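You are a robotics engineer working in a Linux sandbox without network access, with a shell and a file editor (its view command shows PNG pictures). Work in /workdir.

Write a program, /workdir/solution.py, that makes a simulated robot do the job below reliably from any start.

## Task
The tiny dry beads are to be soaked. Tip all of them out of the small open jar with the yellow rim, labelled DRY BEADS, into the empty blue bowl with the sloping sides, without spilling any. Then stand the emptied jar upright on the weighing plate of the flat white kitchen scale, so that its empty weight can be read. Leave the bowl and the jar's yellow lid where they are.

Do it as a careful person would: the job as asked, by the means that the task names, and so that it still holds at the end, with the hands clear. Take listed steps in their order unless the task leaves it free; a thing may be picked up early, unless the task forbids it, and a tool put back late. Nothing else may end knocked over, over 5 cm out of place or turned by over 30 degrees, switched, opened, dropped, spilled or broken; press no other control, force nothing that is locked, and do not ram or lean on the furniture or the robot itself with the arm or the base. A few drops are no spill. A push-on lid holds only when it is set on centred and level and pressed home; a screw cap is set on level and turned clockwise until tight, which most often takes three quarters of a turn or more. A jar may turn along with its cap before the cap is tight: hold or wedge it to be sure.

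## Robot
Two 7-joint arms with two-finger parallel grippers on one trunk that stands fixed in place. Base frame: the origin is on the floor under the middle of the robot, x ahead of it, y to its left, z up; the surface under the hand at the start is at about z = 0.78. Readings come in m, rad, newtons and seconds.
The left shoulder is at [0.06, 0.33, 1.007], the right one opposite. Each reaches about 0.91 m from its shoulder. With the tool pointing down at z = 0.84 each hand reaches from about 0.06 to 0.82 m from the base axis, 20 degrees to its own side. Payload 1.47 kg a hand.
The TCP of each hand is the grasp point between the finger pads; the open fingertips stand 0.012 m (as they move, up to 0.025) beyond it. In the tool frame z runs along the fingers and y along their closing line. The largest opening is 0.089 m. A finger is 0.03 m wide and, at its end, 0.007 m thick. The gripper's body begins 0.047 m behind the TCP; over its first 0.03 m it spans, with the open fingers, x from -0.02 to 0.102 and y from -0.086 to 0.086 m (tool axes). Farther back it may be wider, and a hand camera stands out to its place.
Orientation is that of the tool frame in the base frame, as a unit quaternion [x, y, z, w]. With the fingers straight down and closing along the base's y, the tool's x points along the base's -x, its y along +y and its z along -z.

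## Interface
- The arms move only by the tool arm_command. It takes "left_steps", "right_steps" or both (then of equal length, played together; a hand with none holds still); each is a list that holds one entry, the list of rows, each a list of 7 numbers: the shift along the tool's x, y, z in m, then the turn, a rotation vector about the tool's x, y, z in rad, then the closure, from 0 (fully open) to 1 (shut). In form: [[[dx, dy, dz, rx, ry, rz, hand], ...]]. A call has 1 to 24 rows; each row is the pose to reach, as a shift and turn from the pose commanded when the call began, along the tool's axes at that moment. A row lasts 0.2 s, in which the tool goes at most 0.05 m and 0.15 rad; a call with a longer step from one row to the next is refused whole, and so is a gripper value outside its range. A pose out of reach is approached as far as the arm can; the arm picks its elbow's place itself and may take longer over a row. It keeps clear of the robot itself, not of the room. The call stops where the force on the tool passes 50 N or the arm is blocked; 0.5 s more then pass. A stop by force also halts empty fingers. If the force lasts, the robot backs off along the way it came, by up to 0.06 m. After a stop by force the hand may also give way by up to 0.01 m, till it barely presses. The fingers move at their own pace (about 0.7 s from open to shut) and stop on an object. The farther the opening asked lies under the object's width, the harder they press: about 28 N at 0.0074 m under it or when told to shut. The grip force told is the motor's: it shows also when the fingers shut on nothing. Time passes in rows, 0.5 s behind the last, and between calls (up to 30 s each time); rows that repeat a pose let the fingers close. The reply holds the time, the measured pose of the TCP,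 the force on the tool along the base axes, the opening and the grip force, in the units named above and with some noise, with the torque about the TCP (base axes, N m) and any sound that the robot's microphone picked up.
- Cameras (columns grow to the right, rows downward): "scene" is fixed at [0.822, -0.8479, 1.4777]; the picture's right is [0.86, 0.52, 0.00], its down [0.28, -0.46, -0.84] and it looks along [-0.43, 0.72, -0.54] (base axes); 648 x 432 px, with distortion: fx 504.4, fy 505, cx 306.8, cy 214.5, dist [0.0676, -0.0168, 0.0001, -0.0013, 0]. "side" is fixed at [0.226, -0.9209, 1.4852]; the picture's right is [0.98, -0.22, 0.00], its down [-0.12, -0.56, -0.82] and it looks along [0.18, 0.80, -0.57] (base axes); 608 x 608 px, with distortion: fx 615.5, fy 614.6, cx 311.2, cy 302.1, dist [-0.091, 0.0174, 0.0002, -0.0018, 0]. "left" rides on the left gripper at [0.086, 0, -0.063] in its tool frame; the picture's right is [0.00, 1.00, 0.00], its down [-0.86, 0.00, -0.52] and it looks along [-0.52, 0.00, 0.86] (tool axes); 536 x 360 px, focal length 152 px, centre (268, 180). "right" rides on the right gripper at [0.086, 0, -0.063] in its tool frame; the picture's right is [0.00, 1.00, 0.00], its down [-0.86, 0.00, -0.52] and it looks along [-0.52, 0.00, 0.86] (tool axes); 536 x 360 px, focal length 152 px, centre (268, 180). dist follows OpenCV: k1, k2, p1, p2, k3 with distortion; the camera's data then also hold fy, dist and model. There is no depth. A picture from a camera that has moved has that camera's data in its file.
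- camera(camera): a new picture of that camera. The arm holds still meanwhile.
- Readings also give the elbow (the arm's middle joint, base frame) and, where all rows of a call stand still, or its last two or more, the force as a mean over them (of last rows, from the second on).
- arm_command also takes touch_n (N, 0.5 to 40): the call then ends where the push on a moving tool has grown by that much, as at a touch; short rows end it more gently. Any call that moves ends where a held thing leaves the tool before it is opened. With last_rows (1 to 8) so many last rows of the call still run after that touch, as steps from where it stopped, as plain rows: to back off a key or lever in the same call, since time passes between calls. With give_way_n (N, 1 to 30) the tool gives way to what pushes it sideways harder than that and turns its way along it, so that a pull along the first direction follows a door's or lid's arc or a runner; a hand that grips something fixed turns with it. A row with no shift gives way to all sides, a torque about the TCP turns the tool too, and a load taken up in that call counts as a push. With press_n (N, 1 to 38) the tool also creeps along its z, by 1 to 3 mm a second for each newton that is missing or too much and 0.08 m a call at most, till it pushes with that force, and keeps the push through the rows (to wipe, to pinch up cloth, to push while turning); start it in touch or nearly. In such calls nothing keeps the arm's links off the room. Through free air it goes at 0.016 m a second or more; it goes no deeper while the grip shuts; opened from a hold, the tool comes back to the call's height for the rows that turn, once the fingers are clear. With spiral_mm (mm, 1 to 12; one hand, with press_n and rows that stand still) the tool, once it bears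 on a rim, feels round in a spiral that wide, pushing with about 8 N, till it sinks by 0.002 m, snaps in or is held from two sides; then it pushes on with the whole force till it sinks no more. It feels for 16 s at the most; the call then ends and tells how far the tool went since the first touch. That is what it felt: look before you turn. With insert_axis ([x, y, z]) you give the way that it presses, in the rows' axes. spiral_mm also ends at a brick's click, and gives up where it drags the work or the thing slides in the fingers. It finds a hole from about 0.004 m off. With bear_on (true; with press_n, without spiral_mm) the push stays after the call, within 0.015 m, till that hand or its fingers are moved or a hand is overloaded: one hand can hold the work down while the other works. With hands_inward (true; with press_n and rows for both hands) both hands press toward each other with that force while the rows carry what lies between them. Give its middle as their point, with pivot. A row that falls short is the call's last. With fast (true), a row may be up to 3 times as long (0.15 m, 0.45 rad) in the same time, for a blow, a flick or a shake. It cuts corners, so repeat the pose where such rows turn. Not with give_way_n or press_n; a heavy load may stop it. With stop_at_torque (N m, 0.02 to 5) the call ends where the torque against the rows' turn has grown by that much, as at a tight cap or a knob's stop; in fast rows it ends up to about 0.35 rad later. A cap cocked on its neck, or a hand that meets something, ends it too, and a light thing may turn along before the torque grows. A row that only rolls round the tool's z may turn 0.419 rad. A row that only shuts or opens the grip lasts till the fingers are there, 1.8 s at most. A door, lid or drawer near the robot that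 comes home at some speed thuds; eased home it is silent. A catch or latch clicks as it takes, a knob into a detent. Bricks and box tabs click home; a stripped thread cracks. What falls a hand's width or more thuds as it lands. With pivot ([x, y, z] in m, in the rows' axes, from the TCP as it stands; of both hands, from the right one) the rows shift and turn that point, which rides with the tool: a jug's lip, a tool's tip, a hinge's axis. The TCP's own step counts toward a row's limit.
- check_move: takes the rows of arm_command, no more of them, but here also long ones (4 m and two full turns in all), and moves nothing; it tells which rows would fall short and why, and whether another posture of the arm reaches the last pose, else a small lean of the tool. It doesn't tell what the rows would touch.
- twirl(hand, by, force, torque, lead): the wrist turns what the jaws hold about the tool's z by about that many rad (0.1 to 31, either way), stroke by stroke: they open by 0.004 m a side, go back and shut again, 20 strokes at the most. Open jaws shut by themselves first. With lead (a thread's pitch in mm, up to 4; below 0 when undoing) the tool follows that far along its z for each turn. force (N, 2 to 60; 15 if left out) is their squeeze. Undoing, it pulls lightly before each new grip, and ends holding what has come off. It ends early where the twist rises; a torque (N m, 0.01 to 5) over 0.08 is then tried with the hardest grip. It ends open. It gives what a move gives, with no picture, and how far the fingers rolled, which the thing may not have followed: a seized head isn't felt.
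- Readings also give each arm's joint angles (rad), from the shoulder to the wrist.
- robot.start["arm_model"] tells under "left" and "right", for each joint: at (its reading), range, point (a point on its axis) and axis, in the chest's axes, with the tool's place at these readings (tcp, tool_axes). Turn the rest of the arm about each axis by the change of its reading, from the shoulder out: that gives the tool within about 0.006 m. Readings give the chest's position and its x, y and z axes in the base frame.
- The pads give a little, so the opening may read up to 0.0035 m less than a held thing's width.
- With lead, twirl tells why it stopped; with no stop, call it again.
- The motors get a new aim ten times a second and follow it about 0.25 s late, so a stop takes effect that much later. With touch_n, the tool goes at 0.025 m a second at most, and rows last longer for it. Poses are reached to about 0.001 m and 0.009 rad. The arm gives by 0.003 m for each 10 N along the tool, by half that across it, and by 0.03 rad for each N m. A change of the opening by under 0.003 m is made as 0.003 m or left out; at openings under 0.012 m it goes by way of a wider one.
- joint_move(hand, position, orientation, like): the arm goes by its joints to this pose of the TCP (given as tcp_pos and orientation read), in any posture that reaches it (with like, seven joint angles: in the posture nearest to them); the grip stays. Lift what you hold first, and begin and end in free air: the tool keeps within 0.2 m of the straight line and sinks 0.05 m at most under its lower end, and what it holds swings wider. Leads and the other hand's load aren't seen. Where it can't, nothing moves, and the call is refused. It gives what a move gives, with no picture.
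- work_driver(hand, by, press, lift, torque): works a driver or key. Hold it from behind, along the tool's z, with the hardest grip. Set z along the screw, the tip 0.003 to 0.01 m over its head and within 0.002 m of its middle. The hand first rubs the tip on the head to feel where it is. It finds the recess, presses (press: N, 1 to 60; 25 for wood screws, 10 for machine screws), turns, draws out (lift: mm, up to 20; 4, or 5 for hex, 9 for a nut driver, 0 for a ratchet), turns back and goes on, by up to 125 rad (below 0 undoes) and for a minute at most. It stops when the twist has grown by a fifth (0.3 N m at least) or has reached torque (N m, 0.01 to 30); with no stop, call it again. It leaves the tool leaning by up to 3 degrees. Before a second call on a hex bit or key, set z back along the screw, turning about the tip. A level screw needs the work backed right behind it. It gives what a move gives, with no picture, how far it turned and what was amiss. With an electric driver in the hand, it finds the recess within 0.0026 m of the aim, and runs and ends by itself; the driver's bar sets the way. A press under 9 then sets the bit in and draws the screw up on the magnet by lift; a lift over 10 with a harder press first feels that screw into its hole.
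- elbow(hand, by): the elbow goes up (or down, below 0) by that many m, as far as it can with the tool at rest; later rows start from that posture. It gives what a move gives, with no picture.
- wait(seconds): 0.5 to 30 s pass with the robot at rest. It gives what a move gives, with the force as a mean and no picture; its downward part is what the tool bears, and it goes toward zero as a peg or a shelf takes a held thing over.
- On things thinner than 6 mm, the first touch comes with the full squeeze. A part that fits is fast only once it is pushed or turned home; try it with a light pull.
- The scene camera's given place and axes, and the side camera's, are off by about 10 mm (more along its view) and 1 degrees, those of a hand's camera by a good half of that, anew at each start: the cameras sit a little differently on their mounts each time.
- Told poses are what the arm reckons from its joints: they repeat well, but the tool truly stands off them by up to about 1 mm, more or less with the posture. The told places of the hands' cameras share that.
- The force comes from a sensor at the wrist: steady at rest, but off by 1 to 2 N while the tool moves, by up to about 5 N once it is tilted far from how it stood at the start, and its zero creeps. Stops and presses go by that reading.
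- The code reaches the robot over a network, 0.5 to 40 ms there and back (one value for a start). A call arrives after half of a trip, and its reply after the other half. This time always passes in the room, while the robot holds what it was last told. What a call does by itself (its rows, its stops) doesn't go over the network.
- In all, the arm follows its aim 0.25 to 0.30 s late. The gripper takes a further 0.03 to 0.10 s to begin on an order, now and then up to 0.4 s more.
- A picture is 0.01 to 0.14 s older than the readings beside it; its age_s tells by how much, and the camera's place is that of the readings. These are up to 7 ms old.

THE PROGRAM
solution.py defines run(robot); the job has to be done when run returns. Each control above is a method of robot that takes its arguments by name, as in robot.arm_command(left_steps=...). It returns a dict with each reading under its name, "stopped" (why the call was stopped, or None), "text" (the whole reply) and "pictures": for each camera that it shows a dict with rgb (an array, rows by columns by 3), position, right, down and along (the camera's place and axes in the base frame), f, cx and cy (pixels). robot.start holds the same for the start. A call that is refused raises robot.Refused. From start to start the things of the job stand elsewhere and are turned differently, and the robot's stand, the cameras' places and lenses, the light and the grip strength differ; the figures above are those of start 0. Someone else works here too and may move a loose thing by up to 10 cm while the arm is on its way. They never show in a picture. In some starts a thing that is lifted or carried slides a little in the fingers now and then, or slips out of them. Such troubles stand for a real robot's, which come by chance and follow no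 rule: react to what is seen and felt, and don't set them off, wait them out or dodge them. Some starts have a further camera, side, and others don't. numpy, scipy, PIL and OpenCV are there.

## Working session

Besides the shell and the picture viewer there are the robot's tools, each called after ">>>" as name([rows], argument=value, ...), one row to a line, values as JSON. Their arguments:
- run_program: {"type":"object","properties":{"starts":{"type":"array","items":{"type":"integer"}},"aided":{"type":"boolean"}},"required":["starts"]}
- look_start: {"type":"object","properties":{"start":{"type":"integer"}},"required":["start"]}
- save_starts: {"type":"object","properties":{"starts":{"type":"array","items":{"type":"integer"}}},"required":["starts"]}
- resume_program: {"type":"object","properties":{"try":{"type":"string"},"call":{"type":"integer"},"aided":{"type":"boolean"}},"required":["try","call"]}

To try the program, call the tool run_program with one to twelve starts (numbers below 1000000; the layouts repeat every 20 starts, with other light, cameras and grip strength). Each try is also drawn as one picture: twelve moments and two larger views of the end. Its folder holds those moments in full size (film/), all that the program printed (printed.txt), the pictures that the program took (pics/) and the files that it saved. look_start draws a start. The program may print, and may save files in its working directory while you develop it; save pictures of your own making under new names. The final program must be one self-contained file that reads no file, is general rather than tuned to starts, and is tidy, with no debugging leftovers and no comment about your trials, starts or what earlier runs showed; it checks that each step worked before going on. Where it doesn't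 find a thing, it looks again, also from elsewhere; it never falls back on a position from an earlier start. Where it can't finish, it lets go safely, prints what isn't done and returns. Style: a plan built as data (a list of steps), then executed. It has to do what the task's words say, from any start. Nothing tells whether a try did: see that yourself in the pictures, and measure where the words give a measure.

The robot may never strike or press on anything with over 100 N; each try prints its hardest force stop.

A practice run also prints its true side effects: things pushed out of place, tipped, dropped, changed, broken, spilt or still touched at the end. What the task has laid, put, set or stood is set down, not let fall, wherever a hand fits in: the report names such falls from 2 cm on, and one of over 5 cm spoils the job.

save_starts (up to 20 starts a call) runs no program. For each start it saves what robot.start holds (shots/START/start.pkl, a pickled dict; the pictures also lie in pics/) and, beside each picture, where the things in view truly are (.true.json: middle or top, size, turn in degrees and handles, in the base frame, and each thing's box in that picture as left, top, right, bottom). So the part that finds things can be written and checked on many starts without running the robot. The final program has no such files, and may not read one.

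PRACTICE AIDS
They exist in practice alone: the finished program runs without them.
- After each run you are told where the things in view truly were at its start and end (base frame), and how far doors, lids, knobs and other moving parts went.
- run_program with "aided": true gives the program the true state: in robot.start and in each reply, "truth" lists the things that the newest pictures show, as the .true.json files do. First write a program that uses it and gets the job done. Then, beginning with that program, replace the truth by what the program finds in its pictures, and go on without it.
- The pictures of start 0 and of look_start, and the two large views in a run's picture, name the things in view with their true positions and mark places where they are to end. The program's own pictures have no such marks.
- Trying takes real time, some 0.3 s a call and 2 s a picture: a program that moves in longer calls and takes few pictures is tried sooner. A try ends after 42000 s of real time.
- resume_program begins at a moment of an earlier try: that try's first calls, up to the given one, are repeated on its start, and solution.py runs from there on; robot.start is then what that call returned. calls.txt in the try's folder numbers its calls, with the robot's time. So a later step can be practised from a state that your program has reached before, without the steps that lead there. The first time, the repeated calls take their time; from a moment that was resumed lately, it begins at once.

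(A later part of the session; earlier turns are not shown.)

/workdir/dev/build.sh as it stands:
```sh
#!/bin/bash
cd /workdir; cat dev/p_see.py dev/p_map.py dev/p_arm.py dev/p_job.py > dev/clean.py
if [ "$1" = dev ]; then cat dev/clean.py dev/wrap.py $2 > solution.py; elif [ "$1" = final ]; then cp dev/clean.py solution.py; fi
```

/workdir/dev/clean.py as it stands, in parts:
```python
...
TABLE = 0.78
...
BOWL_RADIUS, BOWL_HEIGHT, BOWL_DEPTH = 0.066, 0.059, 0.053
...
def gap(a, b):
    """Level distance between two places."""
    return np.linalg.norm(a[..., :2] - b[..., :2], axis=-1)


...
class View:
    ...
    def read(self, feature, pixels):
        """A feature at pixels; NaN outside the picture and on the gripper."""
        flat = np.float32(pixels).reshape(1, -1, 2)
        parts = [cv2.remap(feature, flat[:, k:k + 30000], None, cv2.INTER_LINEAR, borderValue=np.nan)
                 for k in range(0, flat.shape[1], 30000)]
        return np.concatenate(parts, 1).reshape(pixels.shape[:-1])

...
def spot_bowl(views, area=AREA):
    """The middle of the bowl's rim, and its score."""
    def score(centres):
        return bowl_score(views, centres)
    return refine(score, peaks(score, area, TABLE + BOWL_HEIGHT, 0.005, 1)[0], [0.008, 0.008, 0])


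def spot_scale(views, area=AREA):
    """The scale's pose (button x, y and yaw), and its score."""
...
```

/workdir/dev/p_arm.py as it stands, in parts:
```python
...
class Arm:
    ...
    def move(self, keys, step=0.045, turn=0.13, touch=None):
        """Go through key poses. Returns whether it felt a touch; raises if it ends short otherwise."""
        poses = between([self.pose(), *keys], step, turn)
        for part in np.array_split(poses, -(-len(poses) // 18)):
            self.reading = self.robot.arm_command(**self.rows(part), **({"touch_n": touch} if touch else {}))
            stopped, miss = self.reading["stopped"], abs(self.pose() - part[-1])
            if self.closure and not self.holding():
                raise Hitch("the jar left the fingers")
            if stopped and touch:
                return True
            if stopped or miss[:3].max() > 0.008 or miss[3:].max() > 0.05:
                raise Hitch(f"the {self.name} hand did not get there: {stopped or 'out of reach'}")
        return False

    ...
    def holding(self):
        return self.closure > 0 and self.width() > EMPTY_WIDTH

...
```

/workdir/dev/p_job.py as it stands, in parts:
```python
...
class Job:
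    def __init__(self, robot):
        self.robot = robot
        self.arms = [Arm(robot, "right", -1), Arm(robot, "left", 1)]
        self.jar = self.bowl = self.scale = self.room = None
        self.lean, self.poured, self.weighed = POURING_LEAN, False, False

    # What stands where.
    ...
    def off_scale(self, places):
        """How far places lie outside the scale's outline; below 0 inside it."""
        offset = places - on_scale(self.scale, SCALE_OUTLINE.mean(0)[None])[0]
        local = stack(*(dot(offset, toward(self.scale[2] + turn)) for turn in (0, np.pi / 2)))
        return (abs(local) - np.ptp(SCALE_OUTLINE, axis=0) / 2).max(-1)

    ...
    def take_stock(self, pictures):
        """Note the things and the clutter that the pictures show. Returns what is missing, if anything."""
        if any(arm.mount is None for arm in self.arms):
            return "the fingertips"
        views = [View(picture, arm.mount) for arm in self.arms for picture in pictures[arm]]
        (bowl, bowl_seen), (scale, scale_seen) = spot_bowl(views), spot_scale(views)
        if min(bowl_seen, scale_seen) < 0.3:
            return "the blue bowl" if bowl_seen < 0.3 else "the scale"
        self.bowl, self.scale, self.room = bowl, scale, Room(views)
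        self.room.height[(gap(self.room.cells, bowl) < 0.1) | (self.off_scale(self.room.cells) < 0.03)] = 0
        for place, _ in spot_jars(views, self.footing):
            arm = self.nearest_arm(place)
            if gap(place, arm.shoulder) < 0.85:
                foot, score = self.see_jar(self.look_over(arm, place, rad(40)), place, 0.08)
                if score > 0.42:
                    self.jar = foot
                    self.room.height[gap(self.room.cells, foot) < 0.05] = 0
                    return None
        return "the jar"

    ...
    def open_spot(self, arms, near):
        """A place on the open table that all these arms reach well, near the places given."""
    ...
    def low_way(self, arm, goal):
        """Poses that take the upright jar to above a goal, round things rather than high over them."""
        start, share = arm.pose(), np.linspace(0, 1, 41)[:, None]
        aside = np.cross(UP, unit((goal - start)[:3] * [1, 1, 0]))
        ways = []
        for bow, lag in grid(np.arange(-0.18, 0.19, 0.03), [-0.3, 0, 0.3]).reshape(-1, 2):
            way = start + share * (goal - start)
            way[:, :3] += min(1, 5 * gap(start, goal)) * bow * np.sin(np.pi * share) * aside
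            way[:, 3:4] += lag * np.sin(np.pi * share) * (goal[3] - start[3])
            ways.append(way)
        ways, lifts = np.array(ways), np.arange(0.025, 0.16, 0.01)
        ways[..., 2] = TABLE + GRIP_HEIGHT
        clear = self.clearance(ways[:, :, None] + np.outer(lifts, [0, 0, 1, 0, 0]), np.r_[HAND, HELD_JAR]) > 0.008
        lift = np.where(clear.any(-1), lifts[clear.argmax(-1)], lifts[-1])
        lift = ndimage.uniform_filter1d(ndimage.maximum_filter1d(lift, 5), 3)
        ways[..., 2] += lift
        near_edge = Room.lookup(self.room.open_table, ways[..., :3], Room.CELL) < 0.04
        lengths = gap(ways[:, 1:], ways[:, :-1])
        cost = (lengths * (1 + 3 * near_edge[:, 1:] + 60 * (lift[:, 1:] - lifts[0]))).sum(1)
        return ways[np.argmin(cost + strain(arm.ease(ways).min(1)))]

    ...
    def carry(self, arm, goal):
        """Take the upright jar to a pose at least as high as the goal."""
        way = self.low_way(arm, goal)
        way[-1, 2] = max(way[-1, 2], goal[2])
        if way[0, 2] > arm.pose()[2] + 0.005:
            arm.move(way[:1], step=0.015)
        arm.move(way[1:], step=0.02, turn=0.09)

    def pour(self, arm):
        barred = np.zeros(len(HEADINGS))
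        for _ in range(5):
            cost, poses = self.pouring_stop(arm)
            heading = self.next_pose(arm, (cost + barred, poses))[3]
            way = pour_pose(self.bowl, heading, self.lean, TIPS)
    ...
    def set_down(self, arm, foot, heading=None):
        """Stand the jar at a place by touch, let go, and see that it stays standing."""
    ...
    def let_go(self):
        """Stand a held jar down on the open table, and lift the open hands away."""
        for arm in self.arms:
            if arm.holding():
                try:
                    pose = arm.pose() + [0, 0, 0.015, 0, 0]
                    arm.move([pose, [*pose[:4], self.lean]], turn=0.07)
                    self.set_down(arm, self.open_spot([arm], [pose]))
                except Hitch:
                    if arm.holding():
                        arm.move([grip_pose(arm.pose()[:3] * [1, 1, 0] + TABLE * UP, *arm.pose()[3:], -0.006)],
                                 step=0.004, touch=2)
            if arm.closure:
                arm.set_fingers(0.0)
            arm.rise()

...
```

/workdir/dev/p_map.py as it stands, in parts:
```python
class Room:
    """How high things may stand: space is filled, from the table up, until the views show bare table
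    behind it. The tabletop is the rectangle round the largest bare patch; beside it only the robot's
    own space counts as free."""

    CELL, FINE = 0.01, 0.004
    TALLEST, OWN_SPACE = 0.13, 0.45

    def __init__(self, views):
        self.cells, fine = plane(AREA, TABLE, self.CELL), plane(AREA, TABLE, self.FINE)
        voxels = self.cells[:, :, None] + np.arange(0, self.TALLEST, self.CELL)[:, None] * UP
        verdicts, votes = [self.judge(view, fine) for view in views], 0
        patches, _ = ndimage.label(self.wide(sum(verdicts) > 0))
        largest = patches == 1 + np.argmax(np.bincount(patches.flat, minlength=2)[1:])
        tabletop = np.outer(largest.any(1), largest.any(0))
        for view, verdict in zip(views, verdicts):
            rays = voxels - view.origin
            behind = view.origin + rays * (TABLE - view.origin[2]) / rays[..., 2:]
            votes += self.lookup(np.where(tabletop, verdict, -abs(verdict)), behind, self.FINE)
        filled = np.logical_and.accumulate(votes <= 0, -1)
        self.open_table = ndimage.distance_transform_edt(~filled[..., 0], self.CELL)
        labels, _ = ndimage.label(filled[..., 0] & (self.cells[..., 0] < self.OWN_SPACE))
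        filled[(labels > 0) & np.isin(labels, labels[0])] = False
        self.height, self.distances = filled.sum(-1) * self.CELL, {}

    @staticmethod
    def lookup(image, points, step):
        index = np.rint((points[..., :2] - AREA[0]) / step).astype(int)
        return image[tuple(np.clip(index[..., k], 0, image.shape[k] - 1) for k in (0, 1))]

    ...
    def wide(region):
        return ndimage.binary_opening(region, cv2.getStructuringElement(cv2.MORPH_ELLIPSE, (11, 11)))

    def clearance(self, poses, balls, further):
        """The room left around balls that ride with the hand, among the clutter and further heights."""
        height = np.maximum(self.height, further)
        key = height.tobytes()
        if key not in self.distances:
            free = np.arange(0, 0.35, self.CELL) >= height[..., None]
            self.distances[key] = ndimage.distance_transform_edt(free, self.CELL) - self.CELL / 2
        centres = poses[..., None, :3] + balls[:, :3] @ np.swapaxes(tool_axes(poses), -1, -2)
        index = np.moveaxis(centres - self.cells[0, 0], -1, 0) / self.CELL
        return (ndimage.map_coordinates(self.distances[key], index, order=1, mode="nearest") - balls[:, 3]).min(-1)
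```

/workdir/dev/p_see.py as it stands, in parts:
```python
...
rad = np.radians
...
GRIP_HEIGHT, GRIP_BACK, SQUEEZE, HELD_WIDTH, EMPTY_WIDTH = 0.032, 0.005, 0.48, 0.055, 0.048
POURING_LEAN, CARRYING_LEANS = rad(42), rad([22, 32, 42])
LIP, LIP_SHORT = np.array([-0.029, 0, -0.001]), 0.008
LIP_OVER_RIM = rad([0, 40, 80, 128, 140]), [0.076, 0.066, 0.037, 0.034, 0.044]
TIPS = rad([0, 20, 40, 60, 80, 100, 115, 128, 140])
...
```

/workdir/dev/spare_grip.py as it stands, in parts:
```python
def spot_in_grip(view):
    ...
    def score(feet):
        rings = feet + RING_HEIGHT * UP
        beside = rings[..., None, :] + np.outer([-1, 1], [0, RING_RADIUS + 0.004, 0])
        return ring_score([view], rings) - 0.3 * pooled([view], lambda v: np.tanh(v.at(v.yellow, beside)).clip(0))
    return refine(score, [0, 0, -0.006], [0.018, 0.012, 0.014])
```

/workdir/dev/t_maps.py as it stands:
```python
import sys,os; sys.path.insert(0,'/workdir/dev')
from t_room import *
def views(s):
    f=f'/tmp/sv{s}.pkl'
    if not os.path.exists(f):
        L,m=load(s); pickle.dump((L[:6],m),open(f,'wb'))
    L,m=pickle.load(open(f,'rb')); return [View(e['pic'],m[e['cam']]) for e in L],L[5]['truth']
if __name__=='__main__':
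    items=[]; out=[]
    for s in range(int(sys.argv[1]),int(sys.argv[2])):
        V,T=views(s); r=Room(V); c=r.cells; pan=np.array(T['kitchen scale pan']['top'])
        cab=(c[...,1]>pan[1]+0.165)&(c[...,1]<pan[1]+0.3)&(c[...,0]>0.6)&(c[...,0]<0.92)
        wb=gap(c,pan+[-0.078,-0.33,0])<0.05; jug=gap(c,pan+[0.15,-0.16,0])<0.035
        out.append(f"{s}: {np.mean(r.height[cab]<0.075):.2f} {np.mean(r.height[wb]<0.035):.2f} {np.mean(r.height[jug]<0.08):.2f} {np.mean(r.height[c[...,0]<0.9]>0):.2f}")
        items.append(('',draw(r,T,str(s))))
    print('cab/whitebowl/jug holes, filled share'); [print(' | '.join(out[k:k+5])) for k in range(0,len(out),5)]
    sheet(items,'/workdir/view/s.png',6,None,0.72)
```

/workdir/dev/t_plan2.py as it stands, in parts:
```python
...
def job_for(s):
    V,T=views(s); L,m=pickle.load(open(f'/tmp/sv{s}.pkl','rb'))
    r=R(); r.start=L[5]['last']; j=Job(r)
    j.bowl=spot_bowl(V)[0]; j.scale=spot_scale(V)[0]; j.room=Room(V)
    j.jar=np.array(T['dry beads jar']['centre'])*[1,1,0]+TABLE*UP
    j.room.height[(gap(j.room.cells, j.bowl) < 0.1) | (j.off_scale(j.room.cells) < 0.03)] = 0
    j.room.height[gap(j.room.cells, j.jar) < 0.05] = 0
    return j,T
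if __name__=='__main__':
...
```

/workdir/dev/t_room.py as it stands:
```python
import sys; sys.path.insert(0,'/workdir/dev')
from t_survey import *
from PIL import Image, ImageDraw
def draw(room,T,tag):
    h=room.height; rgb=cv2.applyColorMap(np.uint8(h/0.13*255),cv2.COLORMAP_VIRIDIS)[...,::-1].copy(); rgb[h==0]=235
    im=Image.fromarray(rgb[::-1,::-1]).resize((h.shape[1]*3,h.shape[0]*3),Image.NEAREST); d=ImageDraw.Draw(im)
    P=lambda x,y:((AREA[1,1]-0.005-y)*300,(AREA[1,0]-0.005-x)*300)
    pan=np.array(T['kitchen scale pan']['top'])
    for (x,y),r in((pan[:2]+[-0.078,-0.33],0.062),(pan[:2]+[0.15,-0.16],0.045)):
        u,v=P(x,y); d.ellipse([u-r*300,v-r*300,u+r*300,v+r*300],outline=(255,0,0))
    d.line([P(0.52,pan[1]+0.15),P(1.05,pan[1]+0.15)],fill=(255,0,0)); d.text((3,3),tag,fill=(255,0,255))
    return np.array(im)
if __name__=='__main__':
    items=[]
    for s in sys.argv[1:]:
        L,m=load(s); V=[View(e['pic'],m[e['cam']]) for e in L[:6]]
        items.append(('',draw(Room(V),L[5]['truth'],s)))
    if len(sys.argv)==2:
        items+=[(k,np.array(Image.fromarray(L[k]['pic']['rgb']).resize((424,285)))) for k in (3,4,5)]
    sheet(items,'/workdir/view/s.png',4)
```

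View /workdir/view/s.png

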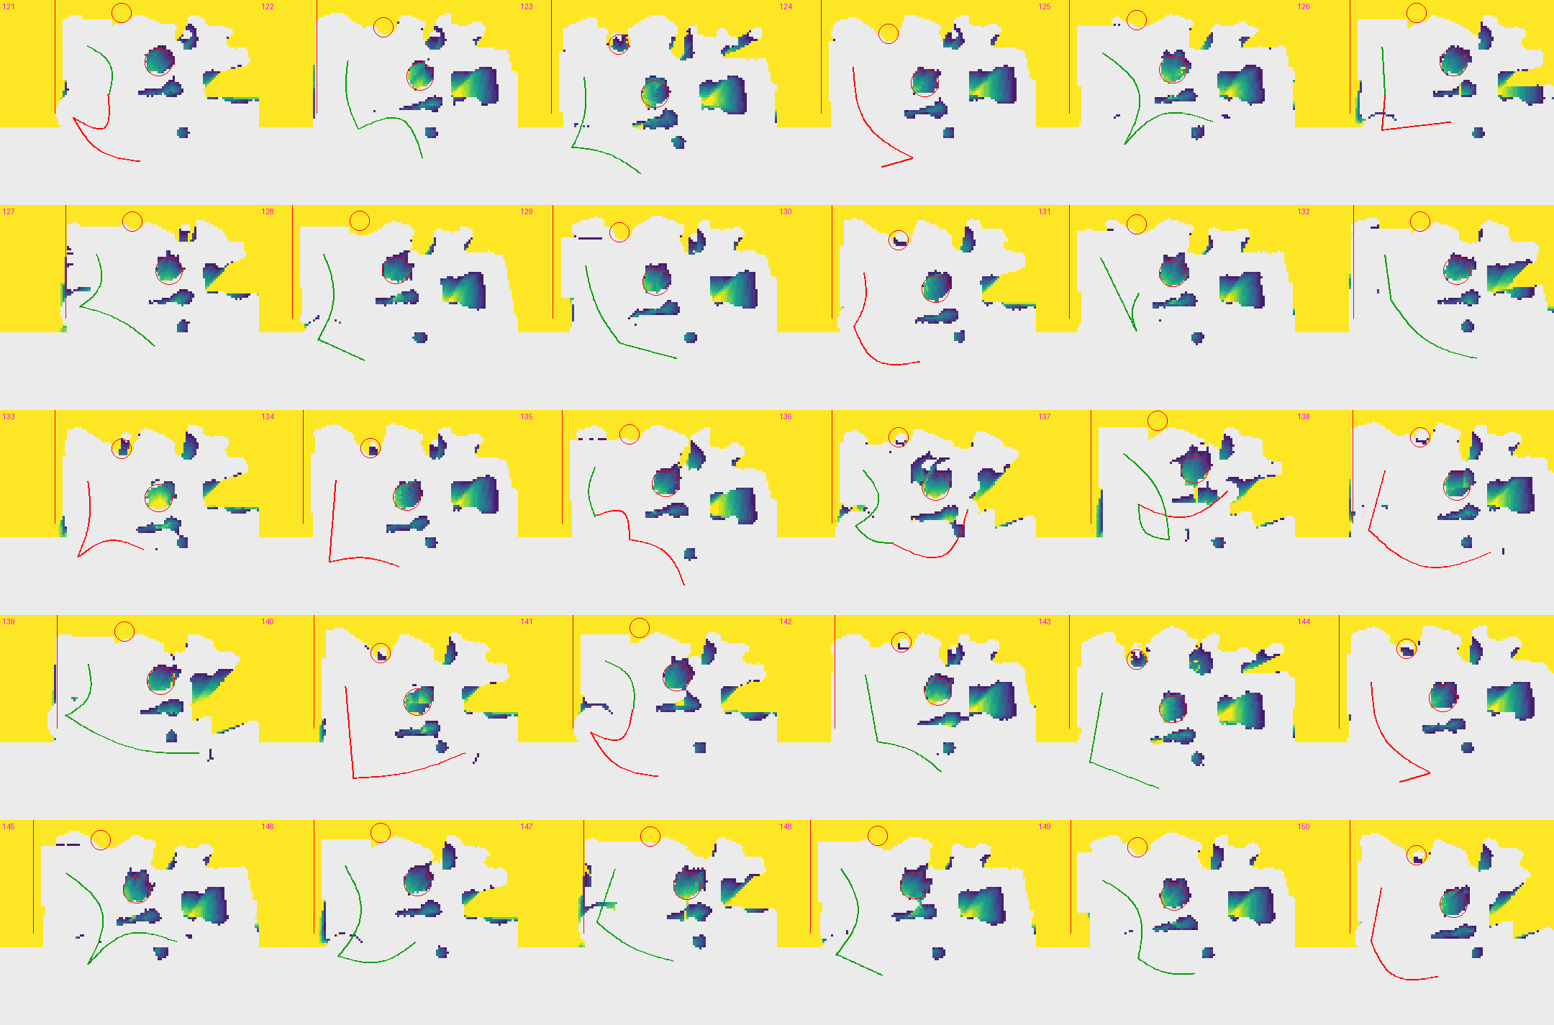

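```bash
cd /workdir && python3 - <<'EOF'
s=open('dev/p_map.py').read()
old=s[s.index("        patches, _ = ndimage.label(self.wide(sum"):s.index("        filled = np.logical_and")]
new="""        patches, _ = ndimage.label(self.wide(sum(verdicts) > 0))
        sizes = np.bincount(patches.flat)[patches] * (patches > 0) * self.FINE ** 2
        tabletop = np.outer((sizes == sizes.max()).any(1), (sizes == sizes.max()).any(0))
        bare = tabletop & (sizes > 0.005)
        for view, verdict in zip(views, verdicts):
            rays = voxels - view.origin
            behind = view.origin + rays * (TABLE - view.origin[2]) / rays[..., 2:]
            votes += self.lookup(np.where(bare, verdict, -abs(verdict)), behind, self.FINE)
        self.tabletop = self.lookup(tabletop, self.cells, self.FINE)
"""
s=s.replace(old,new)
s=s.replace('''    def clearance(self, poses''','''    def disregard(self, cells):
        """Leave out what stands on these cells of the tabletop."""
        self.height[cells & self.tabletop] = 0

    def clearance(self, poses''')
open('dev/p_map.py','w').write(s)
s=open('dev/p_job.py').read()
s=s.replace("""        self.room.height[(gap(self.room.cells, bowl) < 0.1) | (self.off_scale(self.room.cells) < 0.03)] = 0
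""","""        off_bowl, off_scale = gap(self.room.cells, bowl) - BOWL_RADIUS, self.off_scale(self.room.cells)
        self.room.disregard((off_bowl < 0.035) | (off_scale < 0.03) | (off_bowl + off_scale < 0.11))
""")
s=s.replace("self.room.height[gap(self.room.cells, foot) < 0.05] = 0","self.room.disregard(gap(self.room.cells, foot) < 0.05)")
open('dev/p_job.py','w').write(s)
s=open('dev/t_plan2.py').read()
s=s.replace("""    j.room.height[(gap(j.room.cells, j.bowl) < 0.1) | (j.off_scale(j.room.cells) < 0.03)] = 0
    j.room.height[gap(j.room.cells, j.jar) < 0.05] = 0
""","""    off_bowl, off_scale = gap(j.room.cells, j.bowl) - BOWL_RADIUS, j.off_scale(j.room.cells)
    j.room.disregard((off_bowl < 0.035) | (off_scale < 0.03) | (off_bowl + off_scale < 0.11))
    j.room.disregard(gap(j.room.cells, j.jar) < 0.05)
""")
open('dev/t_plan2.py','w').write(s)
EOF
dev/build.sh && python3 dev/t_maps.py 121 151 && python3 dev/t_plan2.py 121 151
```

```text
cab/whitebowl/jug holes, filled share
121: 0.00 0.17 0.00 0.27 | 122: 0.00 0.08 0.05 0.25 | 123: 0.00 0.07 0.12 0.25 | 124: 0.00 0.09 0.05 0.23 | 125: 0.00 0.00 0.08 0.23
126: 0.00 0.05 0.00 0.26 | 127: 0.00 0.07 0.05 0.27 | 128: 0.00 0.09 0.00 0.22 | 129: 0.00 0.04 0.08 0.24 | 130: 0.00 0.14 0.12 0.28
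131: 0.00 0.00 0.03 0.24 | 132: 0.02 0.09 0.00 0.25 | 133: 0.00 0.00 0.05 0.27 | 134: 0.00 0.08 0.00 0.23 | 135: 0.00 0.09 0.12 0.26
136: 0.00 0.01 0.02 0.33 | 137: 0.00 0.00 0.00 0.32 | 138: 0.00 0.03 0.18 0.26 | 139: 0.00 0.08 0.00 0.29 | 140: 0.00 0.05 0.00 0.27
141: 0.00 0.05 0.00 0.28 | 142: 0.00 0.03 0.00 0.26 | 143: 0.00 0.12 0.05 0.23 | 144: 0.00 0.22 0.05 0.22 | 145: 0.00 0.03 0.08 0.24
146: 0.00 0.14 0.00 0.27 | 147: 0.00 0.00 0.05 0.28 | 148: 0.00 0.07 0.00 0.23 | 149: 0.00 0.05 0.05 0.25 | 150: 0.00 0.19 0.00 0.31
121 jar [ 0.3  -0.16] | l cost 7.41 hd [195, 195, 322] lifts 0.025/0.125 0.125/0.125
122 jar [ 0.31 -0.27] | l cost 0.02 hd [247, 247, 292] lifts 0.025/0.095 0.095/0.095
123 jar [ 0.24 -0.08] | l cost 0.35 hd [239, 270, 52] lifts 0.025/0.095 0.105/0.125
124 jar [0.28 0.01] | r cost 0.37 hd [-37, -37, 7] lifts 0.025/0.095 0.095/0.095
125 jar [ 0.48 -0.33] | l cost 0.22 hd [-22, 22, 29] lifts 0.035/0.095 0.095/0.095
126 jar [ 0.47 -0.23] | r cost 0.34 hd [-127, -195, -247] lifts 0.025/0.095 0.095/0.095| l cost 0.05 hd [82, 14] lifts 0.025/0.045
127 jar [ 0.39 -0.23] | l cost 2.63 hd [225, 202, 315] lifts 0.025/0.115 0.115/0.115
128 jar [0.32 0.  ] | l cost 0.59 hd [217, 270, 315] lifts 0.032/0.095 0.118/0.125
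129 jar [ 0.34 -0.24] | l cost 0.25 hd [-29, 29, 37] lifts 0.025/0.095 0.095/0.095
130 jar [ 0.32 -0.17] | r cost 4.34 hd [-52, -52, 7] lifts 0.025/0.115 0.115/0.115
131 jar [0.63 0.01] | l cost 0.44 hd [270, 247, 315] lifts 0.025/0.095 0.095/0.095
132 jar [ 0.33 -0.35] | l cost 0.04 hd [239, 239, 307] lifts 0.025/0.095 0.095/0.095
133 jar [ 0.39 -0.17] | r cost 0.25 hd [-97, -180, -285] lifts 0.025/0.095 0.095/0.095
134 jar [ 0.31 -0.15] | r cost 0.40 hd [-172, -172, -292] lifts 0.025/0.095 0.095/0.095
135 jar [ 0.23 -0.28] | r cost 0.01 hd [-217, -225, -239] lifts 0.025/0.095 0.095/0.095| l cost 0.03 hd [90, 37] lifts 0.025/0.045
136 jar [ 0.58 -0.39] | r cost 9.89 hd [-97, -52, 7] lifts 0.125/0.135 0.125/0.125
137 jar [ 0.67 -0.4 ] | r cost 2.31 hd [-90, -59] lifts 0.105/0.125| l cost 0.38 hd [7, 45, 14] lifts 0.025/0.095 0.095/0.095
138 jar [ 0.39 -0.41] | r cost 0.61 hd [-75, -45, 0] lifts 0.025/0.095 0.095/0.095
139 jar [ 0.4  -0.43] | l cost 3.99 hd [270, 202, 307] lifts 0.025/0.115 0.115/0.115
140 jar [ 0.4  -0.46] | r cost 0.16 hd [-150, -195, -285] lifts 0.025/0.095 0.095/0.095
141 jar [ 0.3  -0.16] | r cost 8.39 hd [-45, -45, -29] lifts 0.025/0.135 0.135/0.135| l cost 0.09 hd [14, 14] lifts 0.025/0.045
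142 jar [ 0.31 -0.27] | l cost 0.07 hd [202, 232, 292] lifts 0.025/0.095 0.095/0.095
143 jar [ 0.24 -0.08] | l cost 0.35 hd [239, 270, 52] lifts 0.025/0.095 0.105/0.125
144 jar [0.28 0.01] | r cost 0.34 hd [-37, -37, 7] lifts 0.025/0.095 0.095/0.095
145 jar [ 0.48 -0.33] | l cost 0.33 hd [-22, 22, 29] lifts 0.025/0.095 0.095/0.095
146 jar [ 0.47 -0.23] | r cost 0.16 hd [-255, -195, -247] lifts 0.025/0.095 0.095/0.115| l cost 0.09 hd [59, 14] lifts 0.025/0.045
147 jar [ 0.39 -0.23] | r cost 7.44 hd [-45, -45, 7] lifts 0.025/0.125 0.125/0.125
148 jar [0.32 0.  ] | r cost 0.18 hd [-90, -37, 0] lifts 0.025/0.095 0.095/0.095| l cost 0.00 hd [29, 29] lifts 0.025/0.045
149 jar [ 0.34 -0.24] | l cost 0.25 hd [-29, 29, 45] lifts 0.025/0.095 0.095/0.095
150 jar [ 0.32 -0.17] | l cost 1.36 hd [195, 195, 7] lifts 0.025/0.095 0.095/0.095| r cost 0.02 hd [-277, -292] lifts 0.025/0.045
```

View /workdir/view/s.png

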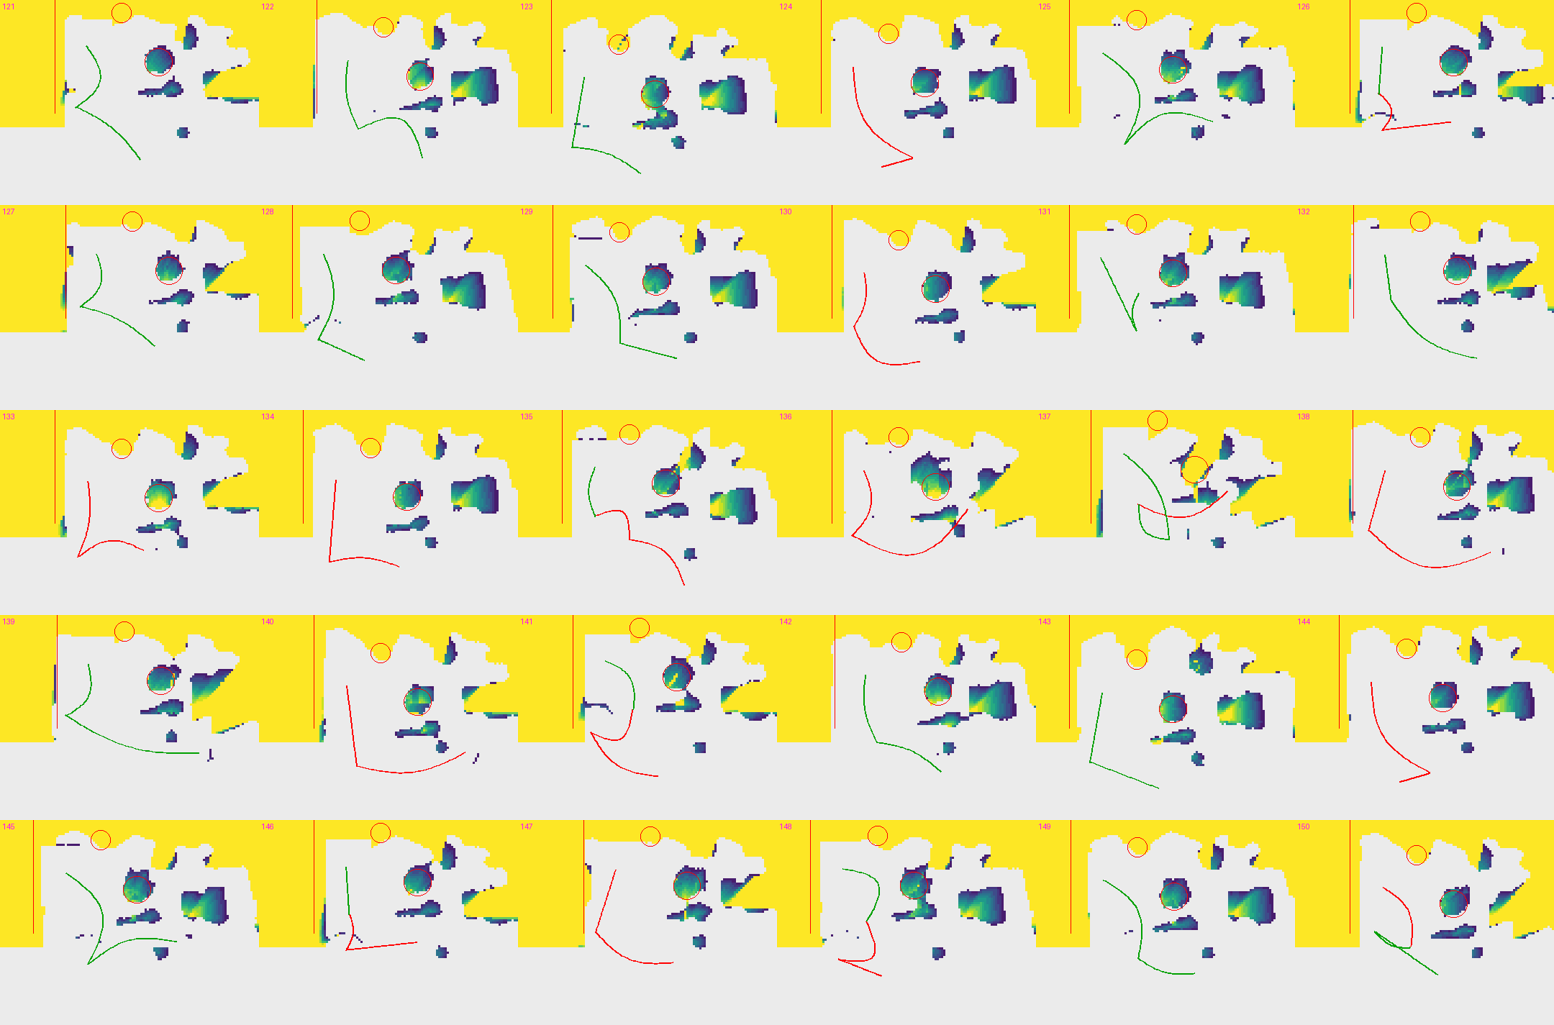

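```bash
cd /workdir && python3 - <<'EOF'
s=open('dev/p_map.py').read()
s=s.replace("TALLEST, OWN_SPACE = 0.13, 0.45","TALLEST, CABINET, OWN_SPACE = 0.13, 0.09, 0.45")
s=s.replace("""        self.height, self.distances = filled.sum(-1) * self.CELL, {}
""","""        beside = self.CABINET + ndimage.distance_transform_edt(~self.tabletop, self.CELL) / 4
        self.height = np.minimum(filled.sum(-1) * self.CELL, np.where(self.tabletop, self.TALLEST, beside - self.CELL))
        self.distances = {}
""")
s=s.replace("beside = self.CABINET + ndimage.distance_transform_edt(~self.tabletop, self.CELL) / 4","beside = self.CABINET + np.floor(ndimage.distance_transform_edt(~self.tabletop) / 3) * self.CELL").replace("beside - self.CELL))","beside))")
open('dev/p_map.py','w').write(s)
s=open('dev/t_maps.py').read()
s=s.replace("pickle.dump((L[:6],m)","pickle.dump((L[:7],m)")
open('dev/t_maps.py','w').write(s)
s=open('dev/t_plan2.py').read()
s=s.replace("spot_bowl(V)[0]; j.scale=spot_scale(V)[0]","spot_bowl(V[:6])[0]; j.scale=spot_scale(V[:6])[0]")
open('dev/t_plan2.py','w').write(s)
EOF
rm /tmp/sv*.pkl; dev/build.sh && python3 dev/t_maps.py 121 151 && python3 dev/t_plan2.py 121 151
```

```text
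cab/whitebowl/jug holes, filled share
121: 0.00 0.17 0.00 0.27 | 122: 0.00 0.08 0.05 0.25 | 123: 0.00 0.07 0.12 0.25 | 124: 0.00 0.09 0.05 0.23 | 125: 0.00 0.00 0.08 0.23
126: 0.00 0.05 0.00 0.26 | 127: 0.00 0.07 0.05 0.27 | 128: 0.00 0.09 0.00 0.22 | 129: 0.00 0.04 0.08 0.24 | 130: 0.00 0.14 0.12 0.28
131: 0.00 0.00 0.03 0.24 | 132: 0.02 0.09 0.00 0.25 | 133: 0.00 0.00 0.05 0.27 | 134: 0.00 0.08 0.00 0.23 | 135: 0.00 0.09 0.12 0.26
136: 0.00 0.01 0.02 0.31 | 137: 0.00 0.00 0.00 0.31 | 138: 0.00 0.03 0.18 0.26 | 139: 0.00 0.08 0.00 0.28 | 140: 0.00 0.05 0.00 0.27
141: 0.00 0.05 0.00 0.28 | 142: 0.00 0.03 0.00 0.26 | 143: 0.00 0.12 0.05 0.23 | 144: 0.00 0.22 0.05 0.22 | 145: 0.00 0.03 0.08 0.24
146: 0.00 0.14 0.00 0.27 | 147: 0.00 0.00 0.05 0.29 | 148: 0.00 0.07 0.00 0.23 | 149: 0.00 0.05 0.05 0.25 | 150: 0.00 0.19 0.00 0.31
121 jar [ 0.3  -0.16] | l cost 3.01 hd [210, 210, 322] lifts 0.025/0.125 0.105/0.105
122 jar [ 0.31 -0.27] | l cost 0.02 hd [247, 247, 292] lifts 0.025/0.095 0.095/0.095
123 jar [ 0.24 -0.08] | l cost 0.35 hd [239, 270, 52] lifts 0.025/0.095 0.098/0.105
124 jar [0.28 0.01] | r cost 0.36 hd [-37, -37, 7] lifts 0.025/0.095 0.095/0.095
125 jar [ 0.48 -0.33] | r cost 0.12 hd [-239, -187, -239] lifts 0.078/0.095 0.095/0.095| l cost 0.00 hd [29, 29] lifts 0.025/0.045
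126 jar [ 0.47 -0.23] | r cost 0.34 hd [-119, -195, -247] lifts 0.025/0.095 0.095/0.095| l cost 0.05 hd [82, 14] lifts 0.025/0.045
127 jar [ 0.39 -0.23] | l cost 0.98 hd [210, 210, 315] lifts 0.025/0.095 0.095/0.095
128 jar [0.32 0.  ] | l cost 0.49 hd [217, 270, 315] lifts 0.032/0.095 0.102/0.125
129 jar [ 0.34 -0.24] | l cost 0.25 hd [-29, 29, 37] lifts 0.025/0.095 0.095/0.095
130 jar [ 0.32 -0.17] | r cost 0.42 hd [-217, -217, -292] lifts 0.025/0.095 0.095/0.095
131 jar [0.63 0.01] | l cost 0.44 hd [270, 247, 315] lifts 0.025/0.095 0.095/0.095
132 jar [ 0.33 -0.35] | l cost 0.04 hd [239, 239, 307] lifts 0.025/0.095 0.095/0.095
133 jar [ 0.39 -0.17] | r cost 0.25 hd [-97, -180, -285] lifts 0.025/0.095 0.095/0.095
134 jar [ 0.31 -0.15] | r cost 0.40 hd [-172, -172, -292] lifts 0.025/0.095 0.095/0.095
135 jar [ 0.23 -0.28] | r cost 0.02 hd [-225, -225, -239] lifts 0.025/0.095 0.095/0.095| l cost 0.03 hd [90, 37] lifts 0.025/0.045
136 jar [ 0.58 -0.39] | r cost 3.02 hd [-262, -217, -300] lifts 0.118/0.135 0.095/0.095
137 jar [ 0.67 -0.4 ] | r cost 3.57 hd [-45, -239, -239] lifts 0.125/0.125 0.095/0.095| l cost 0.40 hd [7, 14] lifts 0.025/0.045
138 jar [ 0.39 -0.41] | r cost 0.61 hd [-75, -45, 0] lifts 0.025/0.095 0.095/0.095
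139 jar [ 0.4  -0.43] | l cost 2.90 hd [270, 225, 307] lifts 0.025/0.105 0.095/0.105
140 jar [ 0.4  -0.46] | r cost 0.16 hd [-150, -195, -285] lifts 0.025/0.095 0.095/0.095
141 jar [ 0.3  -0.16] | r cost 2.17 hd [-45, -45, -29] lifts 0.025/0.095 0.095/0.095| l cost 0.06 hd [14, 14] lifts 0.025/0.045
142 jar [ 0.31 -0.27] | r cost 0.09 hd [-75, -29, 0] lifts 0.025/0.095 0.095/0.095
143 jar [ 0.24 -0.08] | l cost 0.35 hd [239, 270, 52] lifts 0.025/0.095 0.095/0.125
144 jar [0.28 0.01] | r cost 0.34 hd [-37, -37, 7] lifts 0.025/0.095 0.095/0.095
145 jar [ 0.48 -0.33] | r cost 0.12 hd [-247, -29, -14] lifts 0.058/0.095 0.095/0.095| l cost 0.02 hd [75, 37] lifts 0.025/0.045
146 jar [ 0.47 -0.23] | r cost 0.16 hd [-127, -195, -247] lifts 0.025/0.095 0.095/0.115| l cost 0.07 hd [59, 14] lifts 0.025/0.045
147 jar [ 0.39 -0.23] | l cost 3.27 hd [225, 225, 315] lifts 0.025/0.125 0.118/0.125
148 jar [0.32 0.  ] | r cost 0.18 hd [-90, -37, 0] lifts 0.025/0.095 0.095/0.095| l cost 0.00 hd [29, 29] lifts 0.025/0.045
149 jar [ 0.34 -0.24] | l cost 0.25 hd [-29, 29, 45] lifts 0.025/0.095 0.095/0.095
150 jar [ 0.32 -0.17] | r cost 0.23 hd [-217, -217, -292] lifts 0.025/0.095 0.095/0.095
```

View /workdir/view/s.png

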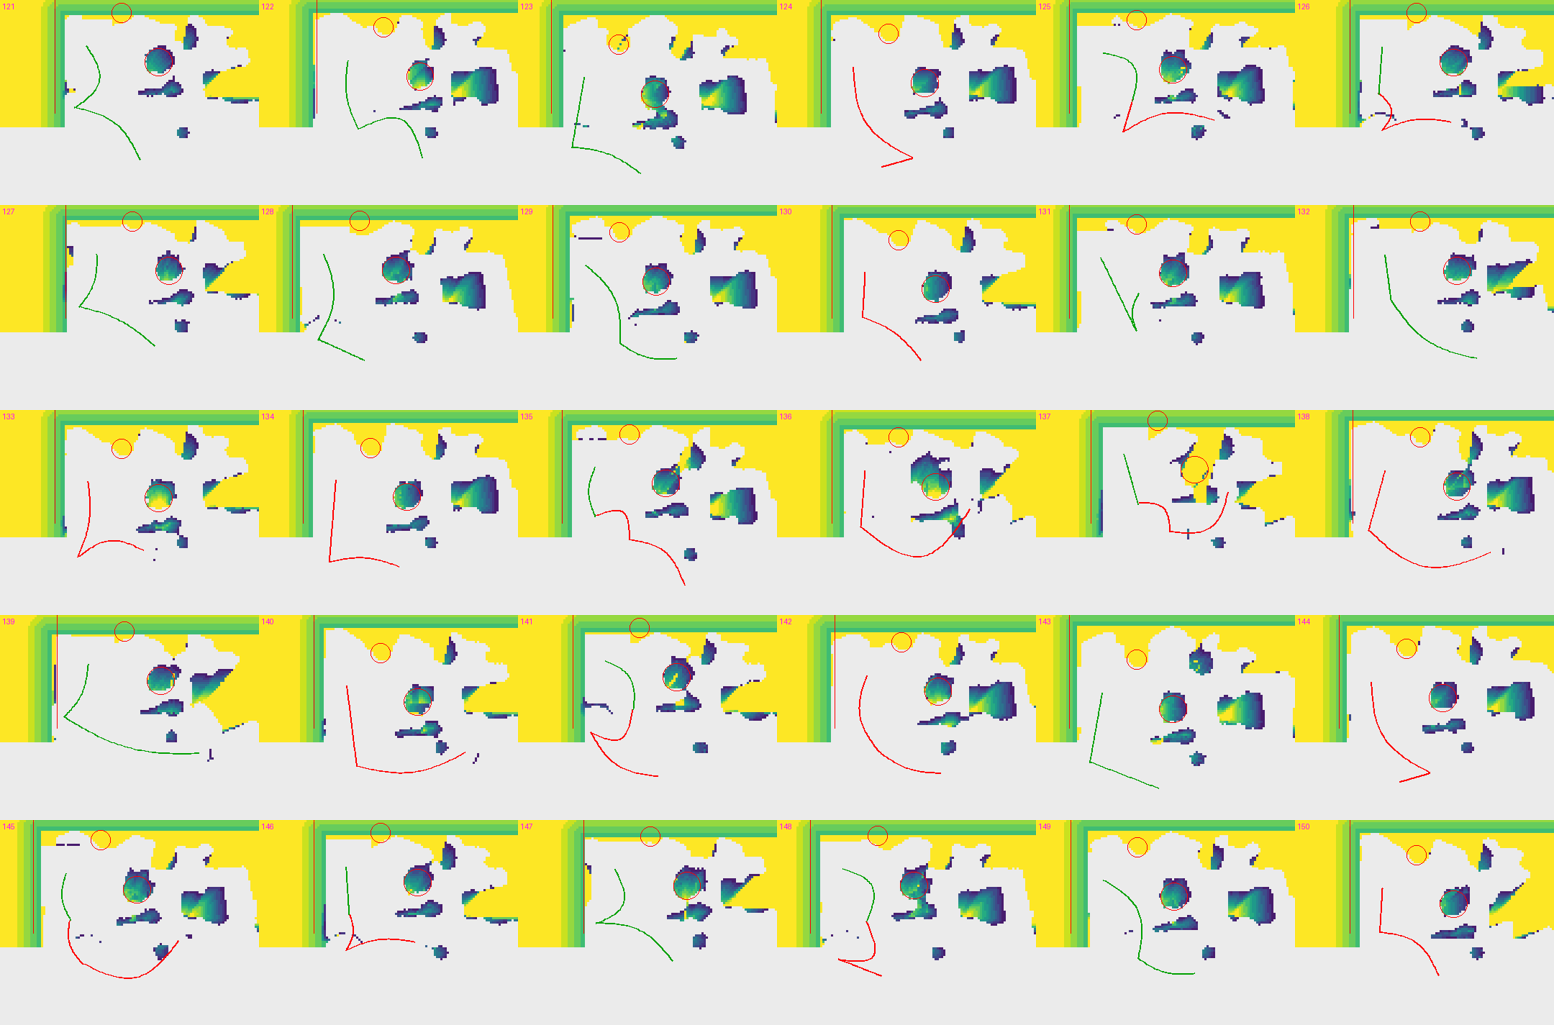

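```bash
cd /workdir && python3 - <<'EOF'
s=open('dev/p_job.py').read()
s=s.replace("""        self.lean, self.poured, self.weighed = POURING_LEAN, False, False
""","""        self.lean, self.least_lift = POURING_LEAN, LOW_LIFT
        self.poured = self.weighed = False
""")
s=s.replace("np.arange(0.025, 0.16, 0.01)","np.arange(self.least_lift, 0.16, 0.01)")
s=s.replace('''        """Take the upright jar to a pose at least as high as the goal."""
''','''        """Take the upright jar to a pose at least as high as the goal. After a blocked way it is carried high."""
''')
s=s.replace("""        if way[0, 2] > arm.pose()[2] + 0.005:
            arm.move(way[:1], step=0.015)
        arm.move(way[1:], step=0.02, turn=0.09)
""","""        try:
            if way[0, 2] > arm.pose()[2] + 0.005:
                arm.move(way[:1], step=0.015)
            arm.move(way[1:], step=0.02, turn=0.09)
        except Hitch:
            if arm.holding():
                self.least_lift = HIGH_LIFT
            raise
""")
old=s[s.index("            if arm.holding():\n                try:"):s.index("            if arm.closure:")]
new="""            if arm.holding():
                pose = arm.pose() + [0, 0, 0.015, 0, 0]
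                spot = self.open_spot([arm], [pose])
                self.room.open_table[gap(self.room.cells, spot) < 0.06] = 0
                arm.move([pose, [*pose[:4], self.lean]], turn=0.07)
                self.set_down(arm, spot)
"""
s=s.replace(old,new)
s=s.replace('"""Stand a held jar down on the open table, and lift the open hands away."""','"""Stand a held jar down on the open table, at a new spot each time, and lift the open hands away."""')
open('dev/p_job.py','w').write(s)
s=open('dev/p_see.py').read()
s=s.replace("POURING_LEAN, CARRYING_LEANS = rad(42), rad([22, 32, 42])\n","POURING_LEAN, CARRYING_LEANS = rad(42), rad([22, 32, 42])\nLOW_LIFT, HIGH_LIFT = 0.025, 0.115\n")
open('dev/p_see.py','w').write(s)
s=open('dev/p_arm.py').read()
s=s.replace("{stopped or 'out of reach'}","{stopped or 'it fell short'}")
open('dev/p_arm.py','w').write(s)
s=open('dev/t_maps.py').read()
s=s.replace("for e in L],L[5]","for e in L[:6]],L[5]")
open('dev/t_maps.py','w').write(s)
EOF
dev/build.sh dev && python3 -c "import ast;ast.parse(open('solution.py').read())" && python3 dev/digest.py 012 013 014 015 | grep -o "start[0-9]*\|SLIP[^;]*" | paste -sd' ' | sed 's/start[0-9]* \(start\)/\1/g' | grep -o "start[0-9]* SLIP[^s]*s[^s]*"
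```

```text
start123 SLIP#26 3s z0.852 pour/carry 
start124 SLIP#28 2s z0.837 pour/carry SLIP#70 45
start126 SLIP#43 45s z0.839 
```

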